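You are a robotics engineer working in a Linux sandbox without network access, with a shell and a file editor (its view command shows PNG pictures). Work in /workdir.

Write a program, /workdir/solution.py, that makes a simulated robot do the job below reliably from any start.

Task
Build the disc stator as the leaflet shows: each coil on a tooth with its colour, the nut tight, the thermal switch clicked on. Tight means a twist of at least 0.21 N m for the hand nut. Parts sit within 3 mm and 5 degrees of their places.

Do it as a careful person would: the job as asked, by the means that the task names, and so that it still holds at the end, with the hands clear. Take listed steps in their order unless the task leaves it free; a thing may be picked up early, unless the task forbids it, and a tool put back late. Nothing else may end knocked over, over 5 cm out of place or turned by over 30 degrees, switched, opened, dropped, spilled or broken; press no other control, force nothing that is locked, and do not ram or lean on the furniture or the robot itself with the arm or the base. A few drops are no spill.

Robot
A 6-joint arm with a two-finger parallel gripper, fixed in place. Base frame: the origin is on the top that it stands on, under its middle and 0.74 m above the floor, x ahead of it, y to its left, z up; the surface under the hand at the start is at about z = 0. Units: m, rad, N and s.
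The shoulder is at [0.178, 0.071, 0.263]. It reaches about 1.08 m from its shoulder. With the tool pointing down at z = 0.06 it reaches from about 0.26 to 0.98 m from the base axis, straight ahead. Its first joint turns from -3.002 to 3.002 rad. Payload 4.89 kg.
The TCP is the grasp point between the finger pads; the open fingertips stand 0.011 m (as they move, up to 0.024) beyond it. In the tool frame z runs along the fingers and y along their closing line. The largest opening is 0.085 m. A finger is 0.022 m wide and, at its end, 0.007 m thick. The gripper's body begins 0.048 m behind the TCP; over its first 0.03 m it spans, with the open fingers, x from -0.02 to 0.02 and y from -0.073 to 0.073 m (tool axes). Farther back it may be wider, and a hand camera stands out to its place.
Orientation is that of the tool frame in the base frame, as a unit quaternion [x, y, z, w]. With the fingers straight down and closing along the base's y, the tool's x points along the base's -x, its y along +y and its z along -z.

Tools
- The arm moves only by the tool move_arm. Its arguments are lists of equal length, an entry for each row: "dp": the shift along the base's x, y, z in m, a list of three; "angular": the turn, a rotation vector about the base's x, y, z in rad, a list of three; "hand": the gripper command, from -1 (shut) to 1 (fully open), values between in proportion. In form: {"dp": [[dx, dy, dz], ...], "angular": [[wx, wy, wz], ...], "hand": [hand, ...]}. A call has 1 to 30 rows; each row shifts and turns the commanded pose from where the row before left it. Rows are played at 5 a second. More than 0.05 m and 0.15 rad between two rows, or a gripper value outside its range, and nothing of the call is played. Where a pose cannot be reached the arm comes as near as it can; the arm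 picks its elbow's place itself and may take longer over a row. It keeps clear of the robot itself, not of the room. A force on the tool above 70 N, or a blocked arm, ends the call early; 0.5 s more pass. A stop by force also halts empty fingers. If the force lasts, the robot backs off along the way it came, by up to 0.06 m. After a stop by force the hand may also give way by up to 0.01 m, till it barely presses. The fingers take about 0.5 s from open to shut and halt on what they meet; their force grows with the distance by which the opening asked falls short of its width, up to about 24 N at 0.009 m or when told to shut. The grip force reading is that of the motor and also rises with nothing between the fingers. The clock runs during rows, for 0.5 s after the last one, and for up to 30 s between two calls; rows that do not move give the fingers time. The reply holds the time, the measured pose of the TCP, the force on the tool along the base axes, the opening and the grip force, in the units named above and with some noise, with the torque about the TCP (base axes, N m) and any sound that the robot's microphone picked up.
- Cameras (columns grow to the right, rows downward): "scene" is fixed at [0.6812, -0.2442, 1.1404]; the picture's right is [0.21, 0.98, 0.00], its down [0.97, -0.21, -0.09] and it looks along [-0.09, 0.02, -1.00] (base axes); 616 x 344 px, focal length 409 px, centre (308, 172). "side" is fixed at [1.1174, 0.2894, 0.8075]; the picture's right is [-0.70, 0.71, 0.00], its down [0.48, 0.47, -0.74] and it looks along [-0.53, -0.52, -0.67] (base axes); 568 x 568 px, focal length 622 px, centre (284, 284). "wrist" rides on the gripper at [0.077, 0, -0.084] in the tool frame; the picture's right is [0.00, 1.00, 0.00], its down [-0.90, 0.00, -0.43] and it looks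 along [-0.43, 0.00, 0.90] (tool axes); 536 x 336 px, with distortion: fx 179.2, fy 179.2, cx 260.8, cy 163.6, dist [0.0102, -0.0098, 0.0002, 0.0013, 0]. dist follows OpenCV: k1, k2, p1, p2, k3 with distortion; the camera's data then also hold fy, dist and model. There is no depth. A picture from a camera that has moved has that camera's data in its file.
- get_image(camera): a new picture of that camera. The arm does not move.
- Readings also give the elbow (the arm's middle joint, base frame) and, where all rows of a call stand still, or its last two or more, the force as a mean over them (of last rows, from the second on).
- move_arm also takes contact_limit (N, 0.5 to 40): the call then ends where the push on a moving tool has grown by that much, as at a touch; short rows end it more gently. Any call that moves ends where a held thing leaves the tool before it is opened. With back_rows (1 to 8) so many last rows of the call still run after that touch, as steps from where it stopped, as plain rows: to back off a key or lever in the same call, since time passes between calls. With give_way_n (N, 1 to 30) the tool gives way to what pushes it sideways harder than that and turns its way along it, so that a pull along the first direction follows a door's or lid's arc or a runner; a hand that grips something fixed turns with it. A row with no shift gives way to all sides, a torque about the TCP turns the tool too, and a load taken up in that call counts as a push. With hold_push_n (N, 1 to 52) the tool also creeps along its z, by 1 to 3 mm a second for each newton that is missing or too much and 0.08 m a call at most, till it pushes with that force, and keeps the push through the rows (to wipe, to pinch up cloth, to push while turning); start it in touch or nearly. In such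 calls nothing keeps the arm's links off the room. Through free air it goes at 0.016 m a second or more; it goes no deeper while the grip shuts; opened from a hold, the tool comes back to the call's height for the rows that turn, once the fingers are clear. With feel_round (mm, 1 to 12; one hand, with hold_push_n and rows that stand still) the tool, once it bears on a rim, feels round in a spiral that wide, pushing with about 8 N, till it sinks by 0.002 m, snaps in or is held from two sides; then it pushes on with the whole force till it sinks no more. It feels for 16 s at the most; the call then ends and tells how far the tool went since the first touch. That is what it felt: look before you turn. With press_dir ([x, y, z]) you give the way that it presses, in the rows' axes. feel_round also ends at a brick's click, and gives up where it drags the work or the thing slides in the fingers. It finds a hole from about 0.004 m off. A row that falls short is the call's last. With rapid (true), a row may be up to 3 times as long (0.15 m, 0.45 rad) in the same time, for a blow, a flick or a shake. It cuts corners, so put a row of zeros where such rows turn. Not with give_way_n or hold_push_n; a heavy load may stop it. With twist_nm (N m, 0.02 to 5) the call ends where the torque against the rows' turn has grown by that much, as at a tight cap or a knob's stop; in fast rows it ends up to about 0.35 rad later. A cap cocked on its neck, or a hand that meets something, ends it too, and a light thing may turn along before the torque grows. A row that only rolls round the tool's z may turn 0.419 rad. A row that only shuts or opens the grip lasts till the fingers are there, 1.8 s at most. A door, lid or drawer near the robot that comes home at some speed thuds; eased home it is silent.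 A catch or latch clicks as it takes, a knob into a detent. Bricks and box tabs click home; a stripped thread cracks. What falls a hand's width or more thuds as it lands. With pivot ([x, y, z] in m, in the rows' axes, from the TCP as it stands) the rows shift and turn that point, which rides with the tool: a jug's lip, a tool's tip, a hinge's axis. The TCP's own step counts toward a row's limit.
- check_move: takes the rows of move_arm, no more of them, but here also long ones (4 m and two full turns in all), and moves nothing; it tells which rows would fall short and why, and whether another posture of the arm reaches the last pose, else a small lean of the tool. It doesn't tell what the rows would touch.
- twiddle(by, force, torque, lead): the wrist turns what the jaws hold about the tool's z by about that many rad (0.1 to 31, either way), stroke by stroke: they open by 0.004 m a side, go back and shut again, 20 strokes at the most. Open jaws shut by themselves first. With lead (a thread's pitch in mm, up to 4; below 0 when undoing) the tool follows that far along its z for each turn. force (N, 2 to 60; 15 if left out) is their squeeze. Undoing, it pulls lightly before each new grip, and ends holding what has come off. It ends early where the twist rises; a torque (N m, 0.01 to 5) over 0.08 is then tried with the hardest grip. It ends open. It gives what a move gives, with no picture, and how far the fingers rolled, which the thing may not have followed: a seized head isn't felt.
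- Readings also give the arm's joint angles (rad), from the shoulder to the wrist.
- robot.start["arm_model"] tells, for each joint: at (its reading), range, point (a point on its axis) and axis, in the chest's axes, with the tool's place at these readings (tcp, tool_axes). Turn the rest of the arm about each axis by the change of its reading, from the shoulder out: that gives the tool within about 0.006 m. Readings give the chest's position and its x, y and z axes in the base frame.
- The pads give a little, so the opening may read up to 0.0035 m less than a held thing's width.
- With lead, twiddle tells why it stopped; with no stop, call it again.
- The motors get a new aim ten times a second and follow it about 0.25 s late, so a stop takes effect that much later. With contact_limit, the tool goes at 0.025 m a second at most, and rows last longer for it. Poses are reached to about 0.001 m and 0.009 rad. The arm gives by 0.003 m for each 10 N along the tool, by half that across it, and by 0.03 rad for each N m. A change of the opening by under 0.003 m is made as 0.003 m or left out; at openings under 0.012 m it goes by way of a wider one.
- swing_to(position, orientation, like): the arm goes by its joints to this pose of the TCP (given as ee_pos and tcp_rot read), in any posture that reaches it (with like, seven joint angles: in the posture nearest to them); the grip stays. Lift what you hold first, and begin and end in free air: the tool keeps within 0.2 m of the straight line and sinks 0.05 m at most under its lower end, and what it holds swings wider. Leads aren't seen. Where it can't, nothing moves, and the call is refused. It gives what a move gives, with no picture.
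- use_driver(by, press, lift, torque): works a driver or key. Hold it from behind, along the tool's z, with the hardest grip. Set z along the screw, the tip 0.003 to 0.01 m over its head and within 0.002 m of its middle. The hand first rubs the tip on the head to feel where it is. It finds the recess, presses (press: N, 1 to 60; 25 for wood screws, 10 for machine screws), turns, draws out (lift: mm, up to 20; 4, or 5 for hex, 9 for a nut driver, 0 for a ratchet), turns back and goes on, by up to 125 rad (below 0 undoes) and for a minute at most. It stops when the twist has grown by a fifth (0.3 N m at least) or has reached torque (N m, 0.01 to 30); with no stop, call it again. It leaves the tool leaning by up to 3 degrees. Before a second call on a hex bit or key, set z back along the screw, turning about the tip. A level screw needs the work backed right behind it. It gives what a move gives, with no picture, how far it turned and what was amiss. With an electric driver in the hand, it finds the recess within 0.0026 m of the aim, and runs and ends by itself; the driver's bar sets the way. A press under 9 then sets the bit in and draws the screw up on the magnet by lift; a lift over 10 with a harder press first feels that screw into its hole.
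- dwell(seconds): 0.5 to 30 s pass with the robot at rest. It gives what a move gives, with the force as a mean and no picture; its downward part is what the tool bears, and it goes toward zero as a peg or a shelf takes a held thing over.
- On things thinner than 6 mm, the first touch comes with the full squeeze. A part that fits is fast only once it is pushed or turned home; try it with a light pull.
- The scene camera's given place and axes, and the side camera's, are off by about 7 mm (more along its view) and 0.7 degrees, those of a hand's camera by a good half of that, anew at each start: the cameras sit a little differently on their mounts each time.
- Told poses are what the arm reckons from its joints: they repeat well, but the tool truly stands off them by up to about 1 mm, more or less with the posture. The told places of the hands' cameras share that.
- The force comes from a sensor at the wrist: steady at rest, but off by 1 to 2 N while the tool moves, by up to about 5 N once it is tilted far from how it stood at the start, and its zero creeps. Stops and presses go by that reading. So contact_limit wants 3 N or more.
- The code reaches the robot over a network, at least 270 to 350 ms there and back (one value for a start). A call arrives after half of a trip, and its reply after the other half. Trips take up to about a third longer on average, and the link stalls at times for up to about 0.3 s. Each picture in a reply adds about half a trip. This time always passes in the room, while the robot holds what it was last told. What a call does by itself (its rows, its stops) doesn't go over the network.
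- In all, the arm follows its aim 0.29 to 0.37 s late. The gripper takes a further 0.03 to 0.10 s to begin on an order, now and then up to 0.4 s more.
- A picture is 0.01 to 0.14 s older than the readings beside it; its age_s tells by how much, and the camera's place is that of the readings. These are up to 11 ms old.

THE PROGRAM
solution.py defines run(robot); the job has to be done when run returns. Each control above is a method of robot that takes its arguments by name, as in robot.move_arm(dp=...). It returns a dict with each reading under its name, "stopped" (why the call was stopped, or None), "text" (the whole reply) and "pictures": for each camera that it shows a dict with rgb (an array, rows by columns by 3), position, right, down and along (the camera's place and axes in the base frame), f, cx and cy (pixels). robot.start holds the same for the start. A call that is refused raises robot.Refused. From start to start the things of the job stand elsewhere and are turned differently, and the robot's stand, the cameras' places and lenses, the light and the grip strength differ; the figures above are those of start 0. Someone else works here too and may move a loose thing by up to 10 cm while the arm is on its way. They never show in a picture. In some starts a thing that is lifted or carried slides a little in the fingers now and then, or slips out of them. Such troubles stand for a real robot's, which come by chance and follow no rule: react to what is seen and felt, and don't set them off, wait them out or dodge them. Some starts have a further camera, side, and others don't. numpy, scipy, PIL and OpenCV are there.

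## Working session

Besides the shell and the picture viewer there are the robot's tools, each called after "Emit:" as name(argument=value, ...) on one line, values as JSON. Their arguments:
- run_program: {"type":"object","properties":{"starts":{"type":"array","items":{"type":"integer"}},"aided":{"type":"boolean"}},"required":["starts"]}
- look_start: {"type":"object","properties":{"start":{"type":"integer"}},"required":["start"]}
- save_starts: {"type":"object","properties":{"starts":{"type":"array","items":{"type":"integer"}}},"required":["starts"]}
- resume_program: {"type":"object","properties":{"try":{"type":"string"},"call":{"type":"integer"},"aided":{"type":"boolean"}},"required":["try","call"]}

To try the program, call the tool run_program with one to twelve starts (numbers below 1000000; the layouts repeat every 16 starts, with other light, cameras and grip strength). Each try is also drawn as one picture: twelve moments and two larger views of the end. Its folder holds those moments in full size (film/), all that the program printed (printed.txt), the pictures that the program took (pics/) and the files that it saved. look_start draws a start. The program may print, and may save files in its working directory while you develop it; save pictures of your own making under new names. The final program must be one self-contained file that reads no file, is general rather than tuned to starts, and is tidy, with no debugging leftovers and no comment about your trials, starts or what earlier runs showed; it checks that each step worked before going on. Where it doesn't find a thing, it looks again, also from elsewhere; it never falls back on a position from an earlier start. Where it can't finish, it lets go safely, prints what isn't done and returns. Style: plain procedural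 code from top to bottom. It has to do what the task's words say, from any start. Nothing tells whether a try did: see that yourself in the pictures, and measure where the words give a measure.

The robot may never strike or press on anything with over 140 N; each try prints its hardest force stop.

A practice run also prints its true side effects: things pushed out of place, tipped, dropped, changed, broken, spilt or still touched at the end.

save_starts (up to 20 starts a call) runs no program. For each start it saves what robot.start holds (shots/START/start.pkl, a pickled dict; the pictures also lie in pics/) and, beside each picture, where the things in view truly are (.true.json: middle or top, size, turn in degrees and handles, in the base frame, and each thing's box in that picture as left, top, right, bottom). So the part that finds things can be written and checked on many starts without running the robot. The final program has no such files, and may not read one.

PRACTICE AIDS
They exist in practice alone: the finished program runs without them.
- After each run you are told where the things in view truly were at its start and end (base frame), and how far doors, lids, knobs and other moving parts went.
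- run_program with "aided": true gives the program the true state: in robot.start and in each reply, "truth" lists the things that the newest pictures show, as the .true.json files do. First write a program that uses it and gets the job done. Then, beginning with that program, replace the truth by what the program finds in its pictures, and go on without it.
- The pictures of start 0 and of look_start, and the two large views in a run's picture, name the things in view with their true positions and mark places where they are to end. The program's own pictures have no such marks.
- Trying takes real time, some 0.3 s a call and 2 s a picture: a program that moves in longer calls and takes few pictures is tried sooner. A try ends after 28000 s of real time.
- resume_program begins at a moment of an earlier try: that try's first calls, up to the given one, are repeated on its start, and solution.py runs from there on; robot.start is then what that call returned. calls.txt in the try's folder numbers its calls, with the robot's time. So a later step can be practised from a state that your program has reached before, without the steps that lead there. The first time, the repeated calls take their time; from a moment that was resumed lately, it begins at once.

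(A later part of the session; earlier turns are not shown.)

Emit:
run_program(starts=[78,89,90,91,92,93,94,95,96,97,98,99], aided=false)

```text
start 78: the program ran to its end; ended at 1059 s after 468 calls; force stops 0; side effects: none; picture: runs/038_start78/film.png
truly, at the start (base frame, m): red coil middle [0.334, -0.165, 0.012], turned 24.0 degrees; yellow coil middle [0.838, -0.049, 0.012], turned -174.0 degrees; blue coil middle [1.005, -0.193, 0.012], turned 48.0 degrees; red coil middle [0.859, -0.377, 0.012], turned -172.0 degrees; yellow coil middle [1.029, -0.272, 0.012], turned -90.0 degrees; blue coil middle [0.32, -0.392, 0.012], turned -89.0 degrees; red coil middle [0.871, -0.254, 0.012], turned -143.0 degrees; yellow coil middle [0.595, -0.045, 0.012], turned 13.0 degrees; blue coil middle [0.357, -0.266, 0.012], turned 123.0 degrees; centre bush middle [0.909, -0.106, 0.012], turned 88.0 degrees; connection board middle [0.501, -0.267, 0.009], turned 137.0 degrees; hand nut middle [0.543, -0.382, 0.008], turned 19.0 degrees; thermal switch middle [0.911, -0.176, 0.008], turned 94.0 degrees; leaflet middle [0.694, -0.542, 0.133], turned 177.0 degrees
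truly, at the end (base frame, m): red coil middle [0.617, -0.205, 0.034], turned 150.0 degrees; yellow coil middle [0.71, -0.282, 0.034], turned -50.0 degrees; blue coil middle [0.65, -0.178, 0.034], turned 110.0 degrees; red coil middle [0.723, -0.205, 0.034], turned 30.0 degrees; yellow coil middle [0.691, -0.178, 0.034], turned 70.0 degrees; blue coil middle [0.73, -0.246, 0.034], turned -10.0 degrees; red coil middle [0.67, -0.296, 0.034], turned -90.0 degrees; yellow coil middle [0.611, -0.246, 0.034], turned -170.0 degrees; blue coil middle [0.631, -0.282, 0.034], turned -130.0 degrees; centre bush middle [0.67, -0.235, 0.034], turned -46.0 degrees; connection board middle [0.67, -0.235, 0.055], turned 137.0 degrees; hand nut middle [0.67, -0.235, 0.072], turned 48.0 degrees; thermal switch middle [0.67, -0.135, 0.035], turned 179.0 degrees; leaflet middle [0.694, -0.542, 0.133], turned 177.0 degrees
Trying again: the fingers did not close on the connection board.
The stator is built.

start 89: the program ran to its end; ended at 960 s after 443 calls; force stops 0; side effects: none; picture: runs/038_start89/film.png
truly, at the start (base frame, m): red coil middle [0.238, -0.229, 0.012], turned 167.0 degrees; yellow coil middle [0.705, -0.365, 0.012], turned -34.0 degrees; blue coil middle [0.921, -0.257, 0.012], turned 149.0 degrees; red coil middle [0.686, -0.158, 0.012], turned -23.0 degrees; yellow coil middle [0.78, -0.154, 0.012], turned 106.0 degrees; blue coil middle [0.497, -0.422, 0.012], turned -17.0 degrees; red coil middle [0.522, -0.111, 0.012], turned 40.0 degrees; yellow coil middle [0.413, -0.076, 0.012], turned 141.0 degrees; blue coil middle [0.17, -0.498, 0.012], turned -179.0 degrees; centre bush middle [0.623, -0.422, 0.012], turned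 -76.0 degrees; connection board middle [0.3, -0.327, 0.009], turned 89.0 degrees; hand nut middle [0.394, -0.415, 0.008], turned -84.0 degrees; thermal switch middle [0.794, -0.243, 0.008], turned 20.0 degrees; leaflet middle [0.489, -0.585, 0.133], turned 179.0 degrees; scrap tray middle [0.025, -0.335, 0.015], turned -180.0 degrees
truly, at the end (base frame, m): red coil middle [0.467, -0.254, 0.034], turned 149.0 degrees; yellow coil middle [0.541, -0.228, 0.034], turned 70.0 degrees; blue coil middle [0.481, -0.331, 0.034], turned -130.0 degrees; red coil middle [0.52, -0.345, 0.034], turned -90.0 degrees; yellow coil middle [0.559, -0.331, 0.034], turned -50.0 degrees; blue coil middle [0.58, -0.295, 0.034], turned -10.0 degrees; red coil middle [0.573, -0.254, 0.034], turned 30.0 degrees; yellow coil middle [0.46, -0.296, 0.034], turned -170.0 degrees; blue coil middle [0.499, -0.228, 0.034], turned 110.0 degrees; centre bush middle [0.52, -0.285, 0.034], turned 14.0 degrees; connection board middle [0.52, -0.285, 0.055], turned 88.0 degrees; hand nut middle [0.52, -0.285, 0.072], turned -61.0 degrees; thermal switch middle [0.52, -0.185, 0.035], turned 180.0 degrees; leaflet middle [0.489, -0.585, 0.133], turned 179.0 degrees
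The stator is built.

start 90: the program ran to its end; ended at 1009 s after 463 calls; force stops 0; side effects: none; picture: runs/038_start90/film.png
truly, at the start (base frame, m): red coil middle [0.482, -0.436, 0.012], turned 172.0 degrees; yellow coil middle [0.748, -0.139, 0.012], turned 89.0 degrees; blue coil middle [0.949, -0.39, 0.012], turned 142.0 degrees; red coil middle [0.93, -0.062, 0.012], turned -161.0 degrees; yellow coil middle [0.934, -0.213, 0.012], turned -122.0 degrees; blue coil middle [0.492, -0.147, 0.012], turned 13.0 degrees; red coil middle [0.567, -0.454, 0.012], turned 32.0 degrees; yellow coil middle [0.593, -0.116, 0.012], turned 1.0 degrees; blue coil middle [0.295, -0.271, 0.012], turned -121.0 degrees; centre bush middle [0.775, -0.29, 0.012], turned -116.0 degrees; connection board middle [0.254, -0.492, 0.009], turned 15.0 degrees; hand nut middle [0.301, -0.168, 0.008], turned 115.0 degrees; thermal switch middle [0.735, -0.052, 0.008], turned -177.0 degrees
truly, at the end (base frame, m): red coil middle [0.571, -0.346, 0.034], turned -90.0 degrees; yellow coil middle [0.609, -0.332, 0.034], turned -50.0 degrees; blue coil middle [0.63, -0.295, 0.034], turned -10.0 degrees; red coil middle [0.517, -0.255, 0.034], turned 150.0 degrees; yellow coil middle [0.51, -0.295, 0.034], turned -170.0 degrees; blue coil middle [0.549, -0.227, 0.034], turned 110.0 degrees; red coil middle [0.623, -0.254, 0.034], turned 30.0 degrees; yellow coil middle [0.591, -0.228, 0.034], turned 71.0 degrees; blue coil middle [0.531, -0.331, 0.034], turned -130.0 degrees; centre bush middle [0.57, -0.285, 0.034], turned -72.0 degrees; connection board middle [0.57, -0.285, 0.055], turned -75.0 degrees; hand nut middle [0.57, -0.285, 0.072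], turned 92.0 degrees; thermal switch middle [0.57, -0.185, 0.035], turned 180.0 degrees; leaflet middle [0.584, -0.607, 0.133], turned 178.0 degrees
The stator is built.

start 91: the program ran to its end; ended at 1090 s after 490 calls; force stops 0; side effects: none; picture: runs/038_start91/film.png
truly, at the start (base frame, m): red coil middle [0.415, -0.416, 0.012], turned 177.0 degrees; yellow coil middle [0.602, -0.421, 0.012], turned 83.0 degrees; blue coil middle [0.643, -0.229, 0.012], turned 47.0 degrees; red coil middle [0.732, -0.107, 0.012], turned 153.0 degrees; yellow coil middle [0.462, -0.088, 0.012], turned -158.0 degrees; blue coil middle [0.259, -0.148, 0.012], turned 111.0 degrees; red coil middle [0.884, -0.456, 0.012], turned 169.0 degrees; yellow coil middle [0.31, -0.235, 0.012], turned 81.0 degrees; blue coil middle [0.126, -0.426, 0.012], turned -70.0 degrees; centre bush middle [0.704, -0.309, 0.012], turned -11.0 degrees; connection board middle [0.158, -0.263, 0.009], turned -70.0 degrees; hand nut middle [0.206, -0.455, 0.008], turned -68.0 degrees; thermal switch middle [0.712, -0.444, 0.008], turned -38.0 degrees; leaflet middle [0.466, -0.591, 0.133], turned -178.0 degrees
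truly, at the end (base frame, m): red coil middle [0.523, -0.254, 0.034], turned 30.0 degrees; yellow coil middle [0.491, -0.228, 0.034], turned 70.0 degrees; blue coil middle [0.53, -0.296, 0.034], turned -10.0 degrees; red coil middle [0.47, -0.346, 0.034], turned -90.0 degrees; yellow coil middle [0.509, -0.332, 0.034], turned -50.0 degrees; blue coil middle [0.431, -0.331, 0.034], turned -130.0 degrees; red coil middle [0.417, -0.255, 0.034], turned 150.0 degrees; yellow coil middle [0.41, -0.296, 0.034], turned -170.0 degrees; blue coil middle [0.449, -0.228, 0.034], turned 110.0 degrees; centre bush middle [0.47, -0.285, 0.034], turned -101.0 degrees; connection board middle [0.47, -0.285, 0.055], turned -25.0 degrees; hand nut middle [0.47, -0.285, 0.072], turned -38.0 degrees; thermal switch middle [0.47, -0.185, 0.035], turned -180.0 degrees; leaflet middle [0.466, -0.591, 0.133], turned -178.0 degrees
The stator is built.

start 92: the program ran to its end; ended at 838 s after 407 calls; force stops 0; side effects: none; picture: runs/038_start92/film.png
truly, at the start (base frame, m): red coil middle [0.451, -0.427, 0.012], turned -142.0 degrees; yellow coil middle [0.691, -0.249, 0.012], turned 148.0 degrees; blue coil middle [0.844, -0.449, 0.012], turned -57.0 degrees; red coil middle [0.602, -0.111, 0.012], turned 25.0 degrees; yellow coil middle [0.955, -0.233, 0.012], turned -137.0 degrees; blue coil middle [0.408, -0.106, 0.012], turned 31.0 degrees; red coil middle [0.707, -0.397, 0.012], turned 3.0 degrees; yellow coil middle [0.209, -0.34, 0.012], turned 114.0 degrees; blue coil middle [0.318, -0.286, 0.012], turned 131.0 degrees; centre bush middle [0.788, -0.207, 0.012], turned 49.0 degrees; connection board middle [0.352, -0.409, 0.009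], turned 83.0 degrees; hand nut middle [0.255, -0.415, 0.008], turned -27.0 degrees; thermal switch middle [0.79, -0.3, 0.008], turned 27.0 degrees
truly, at the end (base frame, m): red coil middle [0.52, -0.346, 0.034], turned -90.0 degrees; yellow coil middle [0.541, -0.228, 0.034], turned 70.0 degrees; blue coil middle [0.481, -0.332, 0.034], turned -130.0 degrees; red coil middle [0.573, -0.254, 0.034], turned 30.0 degrees; yellow coil middle [0.559, -0.331, 0.034], turned -50.0 degrees; blue coil middle [0.499, -0.227, 0.034], turned 110.0 degrees; red coil middle [0.467, -0.254, 0.034], turned 150.0 degrees; yellow coil middle [0.46, -0.296, 0.034], turned -169.0 degrees; blue coil middle [0.58, -0.295, 0.034], turned -10.0 degrees; centre bush middle [0.52, -0.285, 0.034], turned 4.0 degrees; connection board middle [0.52, -0.285, 0.055], turned 128.0 degrees; hand nut middle [0.52, -0.285, 0.072], turned -42.0 degrees; thermal switch middle [0.52, -0.185, 0.035], turned -179.0 degrees; leaflet middle [0.592, -0.598, 0.133], turned 179.0 degrees
The stator is built.

start 93: the program ran to its end; ended at 1397 s after 612 calls; force stops 0; side effects: none; picture: runs/038_start93/film.png
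truly, at the start (base frame, m): red coil middle [0.124, -0.308, 0.012], turned 60.0 degrees; yellow coil middle [0.422, -0.719, 0.012], turned -26.0 degrees; blue coil middle [0.389, -0.85, 0.012], turned 157.0 degrees; red coil middle [0.336, -0.553, 0.012], turned 146.0 degrees; yellow coil middle [0.281, -0.648, 0.012], turned 26.0 degrees; blue coil middle [0.297, -0.388, 0.012], turned 155.0 degrees; red coil middle [0.228, -0.89, 0.012], turned -51.0 degrees; yellow coil middle [0.03, -0.422, 0.012], turned -35.0 degrees; blue coil middle [-0.114, -0.332, 0.012], turned 153.0 degrees; centre bush middle [0.263, -0.818, 0.012], turned -115.0 degrees; connection board middle [-0.111, -0.509, 0.009], turned 144.0 degrees; hand nut middle [-0.201, -0.397, 0.008], turned -165.0 degrees; thermal switch middle [0.089, -0.71, 0.008], turned -31.0 degrees
truly, at the end (base frame, m): red coil middle [0.087, -0.577, 0.034], turned -135.0 degrees; yellow coil middle [0.08, -0.499, 0.034], turned 145.0 degrees; blue coil middle [0.157, -0.479, 0.034], turned 65.0 degrees; red coil middle [0.189, -0.55, 0.034], turned -15.0 degrees; yellow coil middle [0.186, -0.508, 0.034], turned 26.0 degrees; blue coil middle [0.07, -0.539, 0.034], turned -176.0 degrees; red coil middle [0.116, -0.475, 0.034], turned 105.0 degrees; yellow coil middle [0.125, -0.594, 0.034], turned -95.0 degrees; blue coil middle [0.166, -0.584, 0.034], turned -56.0 degrees; centre bush middle [0.13, -0.534, 0.034], turned -25.0 degrees; connection board middle [0.131, -0.534, 0.055], turned 99.0 degrees; hand nut middle [0.131, -0.534, 0.072], turned 105.0 degrees; thermal switch middle [0.202, -0.463, 0.035], turned 135.0 degrees; leaflet middle [-0.118, -0.738, 0.133], turned 136.0 degrees
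The stator is built.

start 94: the program ran to its end; ended at 877 s after 417 calls; force stops 0; side effects: none; picture: runs/038_start94/film.png
truly, at the start (base frame, m): red coil middle [0.335, -0.165, 0.012], turned 24.0 degrees; yellow coil middle [0.838, -0.048, 0.012], turned -174.0 degrees; blue coil middle [1.005, -0.193, 0.012], turned 48.0 degrees; red coil middle [0.859, -0.376, 0.012], turned -172.0 degrees; yellow coil middle [1.029, -0.272, 0.012], turned -90.0 degrees; blue coil middle [0.32, -0.392, 0.012], turned -89.0 degrees; red coil middle [0.871, -0.254, 0.012], turned -143.0 degrees; yellow coil middle [0.595, -0.045, 0.012], turned 13.0 degrees; blue coil middle [0.357, -0.266, 0.012], turned 123.0 degrees; centre bush middle [0.909, -0.106, 0.012], turned 88.0 degrees; connection board middle [0.501, -0.267, 0.009], turned 137.0 degrees; hand nut middle [0.543, -0.382, 0.008], turned 19.0 degrees; thermal switch middle [0.911, -0.176, 0.008], turned 94.0 degrees; scrap tray middle [0.175, -0.285, 0.015], turned -180.0 degrees; new carbon brush middle [0.197, -0.17, 0.029], turned -180.0 degrees; new carbon brush middle [0.143, -0.17, 0.029], turned -180.0 degrees
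truly, at the end (base frame, m): red coil middle [0.617, -0.205, 0.034], turned 150.0 degrees; yellow coil middle [0.709, -0.282, 0.034], turned -50.0 degrees; blue coil middle [0.65, -0.178, 0.034], turned 110.0 degrees; red coil middle [0.723, -0.205, 0.034], turned 30.0 degrees; yellow coil middle [0.691, -0.178, 0.034], turned 71.0 degrees; blue coil middle [0.73, -0.245, 0.034], turned -10.0 degrees; red coil middle [0.67, -0.296, 0.034], turned -90.0 degrees; yellow coil middle [0.611, -0.246, 0.034], turned -170.0 degrees; blue coil middle [0.631, -0.282, 0.034], turned -130.0 degrees; centre bush middle [0.67, -0.235, 0.034], turned -47.0 degrees; connection board middle [0.67, -0.235, 0.055], turned 137.0 degrees; hand nut middle [0.67, -0.235, 0.072], turned 1.0 degrees; thermal switch middle [0.67, -0.135, 0.035], turned -179.0 degrees; leaflet middle [0.694, -0.541, 0.133], turned 177.0 degrees
The stator is built.

start 95: the program ran to its end; ended at 1134 s after 534 calls; force stops 0; side effects: none; picture: runs/038_start95/film.png
truly, at the start (base frame, m): red coil middle [0.221, -0.279, 0.012], turned -38.0 degrees; yellow coil middle [0.706, -0.286, 0.012], turned -7.0 degrees; blue coil middle [0.756, -0.41, 0.012], turned 135.0 degrees; red coil middle [0.875, -0.43, 0.012], turned -80.0 degrees; yellow coil middle [0.513, -0.045, 0.012], turned -30.0 degrees; blue coil middle [0.297, -0.167, 0.012], turned -34.0 degrees; red coil middle [0.833, -0.212, 0.012], turned -56.0 degrees; yellow coil middle [0.101, -0.341, 0.012], turned 101.0 degrees; blue coil middle [0.168, -0.446, 0.012], turned 161.0 degrees; centre bush middle [0.605, -0.072, 0.012], turned -160.0 degrees; connection board middle [0.326, -0.416, 0.009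], turned -104.0 degrees; hand nut middle [0.439, -0.449, 0.008], turned -62.0 degrees; thermal switch middle [0.537, -0.45, 0.008], turned -3.0 degrees
truly, at the end (base frame, m): red coil middle [0.47, -0.346, 0.034], turned -90.0 degrees; yellow coil middle [0.49, -0.228, 0.034], turned 70.0 degrees; blue coil middle [0.431, -0.331, 0.034], turned -131.0 degrees; red coil middle [0.523, -0.254, 0.034], turned 29.0 degrees; yellow coil middle [0.41, -0.295, 0.034], turned -171.0 degrees; blue coil middle [0.53, -0.295, 0.034], turned -10.0 degrees; red coil middle [0.417, -0.254, 0.034], turned 150.0 degrees; yellow coil middle [0.509, -0.331, 0.034], turned -50.0 degrees; blue coil middle [0.449, -0.228, 0.034], turned 110.0 degrees; centre bush middle [0.471, -0.285, 0.034], turned -71.0 degrees; connection board middle [0.47, -0.285, 0.055], turned -105.0 degrees; hand nut middle [0.47, -0.285, 0.072], turned -34.0 degrees; thermal switch middle [0.47, -0.185, 0.035], turned 180.0 degrees; leaflet middle [0.48, -0.602, 0.133], turned -177.0 degrees
Trying again: the yellow coil slipped out of the fingers.
Trying again: the thermal switch slipped out of the fingers.
The stator is built.

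start 96: the program ran to its end; ended at 947 s after 434 calls; force stops 0; side effects: none; picture: runs/038_start96/film.png
truly, at the start (base frame, m): red coil middle [0.401, -0.39, 0.012], turned 166.0 degrees; yellow coil middle [0.771, -0.341, 0.012], turned -168.0 degrees; blue coil middle [0.887, -0.393, 0.012], turned -116.0 degrees; red coil middle [0.628, -0.085, 0.012], turned 12.0 degrees; yellow coil middle [0.753, -0.058, 0.012], turned 89.0 degrees; blue coil middle [0.252, -0.207, 0.012], turned -111.0 degrees; red coil middle [0.849, -0.226, 0.012], turned -36.0 degrees; yellow coil middle [0.515, -0.026, 0.012], turned 21.0 degrees; blue coil middle [0.296, -0.386, 0.012], turned -3.0 degrees; centre bush middle [0.667, -0.296, 0.012], turned 52.0 degrees; connection board middle [0.165, -0.376, 0.009], turned 15.0 degrees; hand nut middle [0.297, -0.123, 0.008], turned -142.0 degrees; thermal switch middle [0.756, -0.273, 0.008], turned -2.0 degrees; leaflet middle [0.484, -0.557, 0.133], turned -179.0 degrees; scrap tray middle [-0.025, -0.285, 0.015], turned -180.0 degrees
truly, at the end (base frame, m): red coil middle [0.523, -0.205, 0.034], turned 30.0 degrees; yellow coil middle [0.509, -0.282, 0.034], turned -50.0 degrees; blue coil middle [0.431, -0.282, 0.034], turned -130.0 degrees; red coil middle [0.417, -0.204, 0.034], turned 150.0 degrees; yellow coil middle [0.49, -0.178, 0.034], turned 70.0 degrees; blue coil middle [0.449, -0.178, 0.034], turned 110.0 degrees; red coil middle [0.47, -0.296, 0.034], turned -90.0 degrees; yellow coil middle [0.41, -0.246, 0.034], turned -170.0 degrees; blue coil middle [0.53, -0.246, 0.034], turned -10.0 degrees; centre bush middle [0.47, -0.235, 0.034], turned 6.0 degrees; connection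 board middle [0.47, -0.235, 0.055], turned 104.0 degrees; hand nut middle [0.47, -0.235, 0.072], turned 154.0 degrees; thermal switch middle [0.47, -0.135, 0.035], turned -179.0 degrees; leaflet middle [0.484, -0.557, 0.133], turned -179.0 degrees
The stator is built.

start 97: the program ran to its end; ended at 935 s after 433 calls; force stops 0; side effects: none; picture: runs/038_start97/film.png
truly, at the start (base frame, m): red coil middle [0.355, -0.378, 0.012], turned -86.0 degrees; yellow coil middle [0.679, -0.384, 0.012], turned -119.0 degrees; blue coil middle [0.844, -0.336, 0.012], turned 136.0 degrees; red coil middle [0.708, -0.247, 0.012], turned -163.0 degrees; yellow coil middle [0.758, -0.086, 0.012], turned -92.0 degrees; blue coil middle [0.464, -0.043, 0.012], turned 111.0 degrees; red coil middle [0.966, -0.169, 0.012], turned 43.0 degrees; yellow coil middle [0.237, -0.345, 0.012], turned 141.0 degrees; blue coil middle [0.274, -0.223, 0.012], turned 145.0 degrees; centre bush middle [0.762, -0.33, 0.012], turned -105.0 degrees; connection board middle [0.347, -0.114, 0.009], turned -110.0 degrees; hand nut middle [0.158, -0.255, 0.008], turned 4.0 degrees; thermal switch middle [0.831, -0.238, 0.008], turned 147.0 degrees; leaflet middle [0.529, -0.546, 0.133], turned -177.0 degrees
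truly, at the end (base frame, m): red coil middle [0.52, -0.296, 0.034], turned -88.0 degrees; yellow coil middle [0.46, -0.246, 0.034], turned -170.0 degrees; blue coil middle [0.58, -0.246, 0.034], turned -10.0 degrees; red coil middle [0.573, -0.205, 0.034], turned 30.0 degrees; yellow coil middle [0.56, -0.282, 0.034], turned -50.0 degrees; blue coil middle [0.499, -0.178, 0.034], turned 110.0 degrees; red coil middle [0.467, -0.204, 0.034], turned 150.0 degrees; yellow coil middle [0.541, -0.178, 0.034], turned 70.0 degrees; blue coil middle [0.481, -0.282, 0.034], turned -129.0 degrees; centre bush middle [0.52, -0.235, 0.034], turned -60.0 degrees; connection board middle [0.52, -0.235, 0.055], turned -110.0 degrees; hand nut middle [0.52, -0.235, 0.072], turned 52.0 degrees; thermal switch middle [0.52, -0.135, 0.035], turned 179.0 degrees; leaflet middle [0.529, -0.546, 0.133], turned -177.0 degrees
Trying again: the blue coil slipped out of the fingers.
Trying again: the blue coil slipped out of the fingers.
The stator is built.

start 98: the program ran to its end; ended at 1110 s after 533 calls; force stops 0; side effects: none; picture: runs/038_start98/film.png
truly, at the start (base frame, m): red coil middle [0.184, -0.254, 0.012], turned 9.0 degrees; yellow coil middle [0.946, -0.461, 0.012], turned -7.0 degrees; blue coil middle [0.805, -0.288, 0.012], turned 50.0 degrees; red coil middle [0.584, -0.11, 0.012], turned 30.0 degrees; yellow coil middle [0.764, -0.184, 0.012], turned 22.0 degrees; blue coil middle [0.475, -0.063, 0.012], turned -130.0 degrees; red coil middle [0.842, -0.399, 0.012], turned -120.0 degrees; yellow coil middle [0.187, -0.446, 0.012], turned -109.0 degrees; blue coil middle [0.242, -0.165, 0.012], turned -6.0 degrees; centre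 bush middle [0.894, -0.267, 0.012], turned -65.0 degrees; connection board middle [0.339, -0.362, 0.009], turned -115.0 degrees; hand nut middle [0.234, -0.356, 0.008], turned -94.0 degrees; thermal switch middle [0.761, -0.401, 0.008], turned 16.0 degrees; scrap tray middle [0.025, -0.335, 0.015], turned -180.0 degrees; leaflet middle [-0.1, -0.589, 0.133], turned -180.0 degrees; new carbon brush middle [0.047, -0.22, 0.029], turned -180.0 degrees
truly, at the end (base frame, m): red coil middle [0.573, -0.255, 0.034], turned 30.0 degrees; yellow coil middle [0.56, -0.332, 0.034], turned -50.0 degrees; blue coil middle [0.58, -0.295, 0.034], turned -10.0 degrees; red coil middle [0.52, -0.346, 0.034], turned -90.0 degrees; yellow coil middle [0.541, -0.228, 0.034], turned 70.0 degrees; blue coil middle [0.481, -0.331, 0.034], turned -130.0 degrees; red coil middle [0.467, -0.255, 0.034], turned 150.0 degrees; yellow coil middle [0.46, -0.296, 0.034], turned -170.0 degrees; blue coil middle [0.499, -0.228, 0.034], turned 110.0 degrees; centre bush middle [0.52, -0.285, 0.034], turned -168.0 degrees; connection board middle [0.52, -0.285, 0.055], turned -71.0 degrees; hand nut middle [0.52, -0.285, 0.072], turned -64.0 degrees; thermal switch middle [0.52, -0.185, 0.035], turned 179.0 degrees; leaflet middle [0.58, -0.599, 0.133], turned -176.0 degrees
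Trying again: the fingers did not close on the blue coil.
Trying again: the blue coil slipped out of the fingers.
Trying again: the centre bush slipped out of the fingers.
The stator is built.

start 99: the program ran to its end; ended at 8876 s after 2627 calls; force stops 0; side effects: none; picture: runs/038_start99/film.png
truly, at the start (base frame, m): red coil middle [0.629, -0.41, 0.012], turned 104.0 degrees; yellow coil middle [0.842, -0.3, 0.012], turned 98.0 degrees; blue coil middle [0.717, -0.338, 0.012], turned 29.0 degrees; red coil middle [0.92, -0.431, 0.012], turned -147.0 degrees; yellow coil middle [0.735, -0.023, 0.012], turned 87.0 degrees; blue coil middle [0.168, -0.442, 0.012], turned 41.0 degrees; red coil middle [0.723, -0.158, 0.012], turned 50.0 degrees; yellow coil middle [0.327, -0.253, 0.012], turned -92.0 degrees; blue coil middle [0.342, -0.147, 0.012], turned -146.0 degrees; centre bush middle [0.989, -0.294, 0.012], turned 74.0 degrees; connection board middle [0.318, -0.394, 0.009], turned -169.0 degrees; hand nut middle [0.447, -0.427, 0.008], turned -129.0 degrees; thermal switch middle [0.723, -0.268, 0.008], turned 160.0 degrees
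truly, at the end (base frame, m): red coil middle [0.573, -0.255, 0.034], turned 31.0 degrees; yellow coil middle [0.559, -0.332, 0.034], turned -50.0 degrees; blue coil middle [0.481, -0.332, 0.034], turned -130.0 degrees; red coil middle [0.52, -0.346, 0.034], turned -90.0 degrees; yellow coil middle [0.46, -0.295, 0.034], turned -170.0 degrees; blue coil middle [0.58, -0.295, 0.034], turned -10.0 degrees; red coil middle [0.467, -0.254, 0.034], turned 150.0 degrees; yellow coil middle [0.54, -0.228, 0.034], turned 70.0 degrees; blue coil middle [0.499, -0.227, 0.034], turned 110.0 degrees; centre bush middle [0.52, -0.285, 0.034], turned 52.0 degrees; connection board middle [0.52, -0.285, 0.055], turned -128.0 degrees; hand nut middle [0.513, -0.284, 0.08], turned -90.0 degrees; thermal switch middle [0.723, -0.268, 0.008], turned 160.0 degrees; leaflet middle [0.665, -0.607, 0.133], turned 174.0 degrees
Trying again: the blue coil slipped out of the fingers.
Trying again: the blue coil slipped out of the fingers.
Trying again: the hand nut slipped out of the fingers.
Trying again: a hand nut lies out of reach.
Trying again: a hand nut lies out of reach.
Trying again: a hand nut lies out of reach.
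Trying again: a hand nut lies out of reach.
Trying again: a hand nut lies out of reach.
Trying again: a hand nut lies out of reach.
Trying again: a hand nut lies out of reach.
Trying again: a hand nut lies out of reach.
Trying again: a hand nut lies out of reach.
Trying again: a hand nut lies out of reach.
Trying again: a hand nut lies out of reach.
Trying again: a hand nut lies out of reach.
Trying again: a hand nut lies out of reach.
Trying again: a hand nut lies out of reach.
Stopped: the hand nut could not be fitted. Not done: hand nut, thermal switch.
```

```bash
cd /workdir/runs; grep -E "hand n|ways|!!" 038_start99/log.txt | grep -vE "parts|hint|seated" | head -24 | cut -c1-190; grep -h "twiddle" 038*/log.txt | grep -v None | cut -c1-170
```

```text
317 c187 p38 !! stopped in row 2: the held thing left the tool; the commanded pose is now the measured one () [0.717 -0.3375 0.0892]
374 c222 p44 !! stopped in row 8: the held thing left the tool; the commanded pose is now the measured one () [0.3889 -0.1786 0.1092]
558 c340 p65 follow hand nut [0.4465 -0.4269 0.008] [-0.0009 0.0007 0.] 0 0.8958
567 c345 p65 grip hand nut 0.0315 [-0.0005 -0.0002 0.0002]
567 c346 p65 !! stopped in row 2: the held thing left the tool; the commanded pose is now the measured one () [0.446 -0.4263 0.0859]
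568 c346 p65 SETBACK the hand nut slipped out of the fingers
584 c357 p68 follow hand nut [0.4208 -0.4517 0.008] [-0.0008 -0.0003 0.] 0 0.75
591 c360 p68 grip hand nut 0.0315 [-0.0001 -0.0002 0.0008]
594 c363 p69 held hand nut [-0.35 -0.42 -2.68] 0.5417
598 c365 p69 lower hand nut [0.74 -0.60 9.22] (-0.3 0 0.3)
753 c420 p86 examine hand nut [0.4288 -0.3243 0.0675] ([0.4546 -0.307 0.0377] [-0.1982 -0.0437 0.9792]) 0.4219 (True True True True)
834 c442 p93 examine hand nut [0.5369 -0.4243 0.0314] ([0.5347 -0.3704 0.0642] [0.9918 -0.0377 0.1224]) 0.3073 (False False False False)
864 c452 p96 examine hand nut [0.5787 -0.3491 0.0385] ([0.5722 -0.3322 0.0408] [-0.0001 0.0359 0.9994]) 0.401 (True True True True)
913 c465 p100 examine hand nut [0.4327 -0.3029 0.0434] ([0.4542 -0.3066 0.039] [-0.1381 -0.047 0.9893]) 0.4062 (True True True True)
950 c475 p103 examine hand nut [0.4071 -0.2876 0.0608] ([0.454 -0.3069 0.0389] [-0.1724 -0.0005 0.985]) 0.4219 (True True True True)
983 c487 p107 examine hand nut [-0.0059 -0.2237 0.0165] ([-0.0077 -0.2147 0.0508] [-0.9932 -0.0294 0.1122]) 0.2396 (False False False False)
1036 c504 p113 examine hand nut [0.5318 -0.1713 0.0684] ([0.5365 -0.2121 0.0216] [0.3563 0.9317 -0.0702]) 0.3958 (True True True True)
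1118 c526 p120 examine hand nut [0.6118 -0.3809 0.0764] ([0.5738 -0.336 0.04] [-0.6634 0.7233 0.1914]) 0.4688 (False True True True)
1168 c539 p124 examine hand nut [0.559 -0.3631 0.0697] ([0.5722 -0.3319 0.0392] [0.0323 -0.0234 0.9992]) 0.4688 (True True True True)
1206 c549 p127 examine hand nut [0.4876 -0.3578 0.0887] ([0.4984 -0.3442 0.0424] [-0.9458 0.3237 0.0279]) 0.5312 (False False False False)
1252 c562 p131 examine hand nut [0.3782 -0.3415 0.0877] ([0.4543 -0.307 0.0411] [-0.2416 -0.0937 0.9658]) 0.4583 (True True True True)
1330 c584 p138 examine hand nut [0.5492 -0.3634 0.0255] ([0.5372 -0.3356 0.0498] [0.9415 0.3359 0.0273]) 0.5781 (True False True True)
1330 c584 p138 ways ((-1 (15.25 15.28 15.34)) (1 (9.611 9.694 10.25)))
1330 c584 p138 SETBACK a hand nut lies out of reach
850 c372 p72 twiddle 0.3 the twist at the wrist rose to the torque asked for 9.233 () (0.05 0.02 0.01) [-0.73 0.67 -2.27]
808 c357 p68 twiddle 0.3 the twist at the wrist rose to the torque asked for 0 () (-0.03 0.07 -0.01) [0.1386 -0.3443 0.0314]
908 c404 p87 twiddle 0.3 the twist at the wrist rose to the torque asked for 8.936 () (-0.01 0.02 0) [0.15 -0.44 -2.57]
932 c402 p77 twiddle 0.3 the twist at the wrist rose to the torque asked for 8.988 () (0.09 0.12 0) [-0.05 0.25 -2.47]
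693 c323 p61 twiddle 0.3 the twist at the wrist rose to the torque asked for 9.39 () (-0.04 0.05 -0.02) [0.35 0.41 -2.47]
1241 c525 p101 twiddle 0.3 the twist at the wrist rose to the torque asked for 8.919 () (-0.01 0.08 0) [0.66 -0.27 -2.97]
716 c330 p60 twiddle 0.3 the twist at the wrist rose to the torque asked for 9.285 () (0.02 -0.01 -0.02) [0.42 -0.06 -2.77]
949 c425 p85 twiddle 0.3 the twist at the wrist rose to the torque asked for 8.919 () (-0.04 0.08 0) [0.10 -0.01 -2.47]
848 c377 p70 twiddle 0.3 the twist at the wrist rose to the torque asked for 9.25 () (0.14 -0.06 0.04) [0.41 -0.56 -2.27]
822 c371 p69 twiddle 0.3 the twist at the wrist rose to the torque asked for 8.919 () (-0.04 -0.03 -0.01) [0.32 -0.20 -2.47]
947 c446 p83 twiddle 0.3 the twist at the wrist rose to the torque asked for 8.988 () (-0.01 -0.09 0.01) [0.27 -0.26 -1.37]
```

```bash
cd /workdir && wc -l src/*.py && cat mk.sh && cat src/g_fit.py
```

```text
  217 src/a_base.py
  245 src/b_move.py
  118 src/c_stator.py
  221 src/d_parts.py
  152 src/e_find.py
  191 src/f_handle.py
  209 src/g_fit.py
   23 src/z_gather.py
   32 src/z_log.py
   32 src/z_x.py
 1440 total
#!/bin/bash
cd /workdir/src
if [ "$1" = final ]; then cat [a-h]_*.py | grep -v '^ *log(' > ../solution.py; else cat [a-h]_*.py z_log.py $1 > ../solution.py; fi
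python3 -c "compile(open('/workdir/solution.py').read(),'s','exec')"; wc -l ../solution.py


# ---------------------------------------------------------------- fitting

def seats_for(kind):
    """Where parts of a kind belong, the turns in which they fit there, and how high to grip them for it."""
    def seat(radius, angle, foot, turns, tip_height):
        pose = on_stator(*(radius * heading(angle)[:2]), foot + SIZES[kind][2] / 2), turn(angle * UP) @ S.stator[1]
        return SimpleNamespace(pose=pose, turns=turns, tip_height=tip_height)

    if kind in COILS:
        return [seat(COIL_RING, angle, SEAT, [0.0], 0.013 if abs(np.cos(angle)) < 0.6 else 0.008)
                for angle, colour in zip(TOOTH_ANGLES, S.colours) if colour == kind]
    if kind == SWITCH:
        return [seat(TAB_RING, 0.0, SEAT, [PI / 2, -PI / 2], 0.008)]
    foot, tip_height = {BUSH: (SEAT, 0.009), BOARD: (BOARD_SEAT, 0.007), NUT: (NUT_SEAT, 0.003)}[kind]
    return [seat(0.0, 0.0, foot, np.arange(8) * PI / 4, tip_height)]


def is_seated(picture, kind, seat, lift=0.0):
    pose = seat.pose[0] + lift * UP, turn(seat.turns[0] * UP) @ seat.pose[1]
    found, quality = refine([picture], kind, pose, ON_SEAT)
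    log('seated', kind, (found[0] - pose[0]) * 1000, quality, has_its_colour(picture, kind, pose))
    return quality > 0.4 and apart(found[0], pose[0]) < 0.0025 and has_its_colour(picture, kind, pose)


def free_seats(kind):
    """The seats that still lack their part; the nut counts from the moment it is on the stud."""
    picture = look_at(on_stator(0.02, 0, TOOTH_TOP), 0.24, pitch=0.1)
    lifts = (NUT_TRAVEL, NUT_TRAVEL / 2, 0.0) if kind == NUT else (0.0,)
    seats = [(any(is_seated(picture, kind, seat, lift) for lift in lifts), seat) for seat in seats_for(kind)]
    S.filled[kind] = [seat for is_filled, seat in seats if is_filled]
    return [seat for is_filled, seat in seats if not is_filled]


def measure_slide():
    """Sees how far the held part has slid down between the fingers."""
    picture, expected = take_picture(), compose(here(), S.held.pose)
    seen, quality = max((refine([picture], S.held.kind, shifted(expected, -slide * UP), IN_HAND)
                         for slide in (0.0, 0.004, 0.008, 0.012)), key=lambda fit: fit[1])
    log('held', S.held.kind, (seen[0] - expected[0]) * 1000, quality)
    if quality > 0.25 and expected[0][2] - seen[0][2] > 0.0015:
        S.held.pose = compose(invert(here()), shifted(expected, (seen[0] - expected[0]) * UP))
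    return quality > 0.25


def tool_for(pose):
    """The tool pose that puts the held part at a pose."""
    return compose(pose, invert(S.held.pose))


def height_over(pose):
    return here()[0][2] - tool_for(pose)[0][2]


def bring_over(pose, height):
    """Carries the held part so high above a pose."""
    travel(shifted(tool_for(pose), height * UP))
    if not measure_slide():
        raise Setback(f"the {S.held.kind} has moved in the fingers")
    settle(shifted(tool_for(pose), height * UP))


def lower_to(pose, force=6):
    """Lowers the held part straight down until it bears, or to just below a pose."""
    feel_to(shifted(here(), -(height_over(pose) + 0.005) * UP), force)
    log('lower', S.held.kind, (here()[0] - tool_for(pose)[0]) * 1000, S.now["force"])


def press(force, **options):
    play([STILL] * 10, [STILL] * 10, hold_push_n=force, **options)


def is_down(pose, margin):
    """Whether the held part is down at a pose, allowing for how it has slid in the fingers."""
    if height_over(pose) > margin:
        measure_slide()
    return height_over(pose) <= margin


def slide_on(kind, pose):
    """Lowers a coil over its tooth, or the bush or the board over the stud."""
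    entry = (TOOTH_TOP if kind in COILS else STUD_TOP) - pose[0][2] + SIZES[kind][2] / 2
    bring_over(pose, entry + 0.012)
    lower_to(pose)
    for force in (9, 14):
        if not is_down(pose, 0.0012):
            press(force, feel_round=3)
            lower_to(pose)
    if not is_down(pose, 0.0017):
        glide(shifted(here(), (entry + 0.012 - height_over(pose)) * UP))
        raise Setback(f"the {kind} did not go down")
    let_go(S.held.width + 0.009)


def start_nut(pose):
    """Sets the nut on the stud and turns it into the thread."""
    bring_over(pose, NUT_TRAVEL + 0.015)
    lower_to(pose, 5)
    if not is_down(pose, NUT_TRAVEL + 0.002):
        press(6, feel_round=2)
    if not is_down(pose, NUT_TRAVEL + 0.002):
        glide(shifted(here(), 0.02 * UP))
        raise Setback("the hand nut did not go on the stud")
    if height_over(pose) < NUT_TRAVEL / 3:
        glide(shifted(here(), 0.03 * UP))
        S.held.pose = S.held.pose[0], turned_over(S.held.pose[1])
        S.held.rest = turned_over(S.held.rest)
        raise Setback("the hand nut is upside down, as it slides past the thread")
    step = (ROLL_LIMIT - 0.1 - S.now["joint angles"][6]) / 15
    play([STILL] * 15, [-step * UP] * 15, hold_push_n=4)
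    let_go(SIZES[NUT][0] + GRIP_PLAY)


def tighten_nut():
    """Runs the nut down until the wrist feels the twist, and then makes sure that it sits on the board."""
    width = SIZES[NUT][0]
    grip = on_stator(0, 0, NUT_SEAT + 0.0065 + tip_length(width)), tool_axes(posture_of(here())[0] + PI)
    set_opening(width + GRIP_PLAY)
    travel(backed(grip, 0.04))
    for twist in NUT_TWISTS:
        settle(grip)
        stop = note(S.robot.twiddle(by=13, torque=twist, lead=THREAD_PITCH))["stopped"]
        log('twiddle', twist, stop, S.now["fingers rolled"], [l for l in S.now["text"].split("\n") if "heard" in l], S.now["moment"], (here()[0] - grip[0]) * 1000)
        if stop:
            break
    let_go(width + GRIP_PLAY)
    if "twist" not in (stop or ""):
        raise Setback("the hand nut did not come tight")
    if not is_seated(look_at(on_stator(0, 0, NUT_SEAT), 0.2, pitch=-0.35), NUT, seats_for(NUT)[0]):
        raise Setback("the hand nut is not down on the board")


def click_on_switch(pose):
    """Presses the switch home on its tab until it is heard to snap."""
    for force in (22, 32):
        bring_over(pose, 0.025)
        lower_to(pose, 5)
        if "snap" not in S.now["text"]:
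            press(force, feel_round=2)
        log('pressed', (here()[0] - tool_for(pose)[0]) * 1000, S.now["force"], "snap" in S.now["text"])
        if "snap" in S.now["text"]:
            let_go(S.held.width + GRIP_PLAY)
            return
        glide(shifted(here(), 0.025 * UP))
    raise Setback("the thermal switch did not click on")


def fit_next(kind):
    """Fits one more part of a kind, unless the stator is seen to carry them all; true if it does."""
    seats = free_seats(kind)
    if not seats:
        if kind == NUT:
            tighten_nut()
        return True
    pose = fetch(kind, seats)
    if kind == NUT:
        start_nut(pose)
    elif kind == SWITCH:
        click_on_switch(pose)
    else:
        slide_on(kind, pose)
    return False


def fit_all(kind):
    """Fits all parts of a kind, starting afresh with an empty hand after each setback."""
    for _ in range(16):
        try:
            if S.held is not None:
                put_down()
            fold_wrist(1)
            if fit_next(kind):
                return
        except (Setback, S.robot.Refused) as setback:
            print(f"Trying again: {setback}.")
            log('SETBACK', setback)
    raise Unfinished(f"the {kind} could not be fitted")


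def withdraw():
    """Sets down what is held and raises the hand."""
    with suppress(Unfinished, Setback, S.robot.Refused):
        if S.held is not None:
            put_down()
    with suppress(Setback, S.robot.Refused):
        if S.held is not None:
            feel_to(shifted(here(), -here()[0][2] * UP), 5)
            let_go(S.held.width + GRIP_PLAY)
        glide(shifted(here(), max(0.2 - here()[0][2], 0) * UP))


def run(robot):
    S.robot, S.now, S.opening, S.wrist, S.table_tint = robot, robot.start, FULL_OPENING, 1, np.zeros(2)
    S.held, S.last_seen, S.loose, S.filled, S.views, S.nut_top = None, None, [], {}, [], UP
    to_do = [*COILS, BUSH, BOARD, NUT, SWITCH]
    try:
        take_posture(posture_of(here()))
        find_stator()
        for view in overview():
            survey(*view)
        while to_do:
            fit_all(to_do[0])
            to_do.pop(0)
    except (Unfinished, Setback, robot.Refused) as reason:
        print(f"Stopped: {reason}. Not done: {', '.join(to_do)}.")
    else:
        print("The stator is built.")
    withdraw()
```

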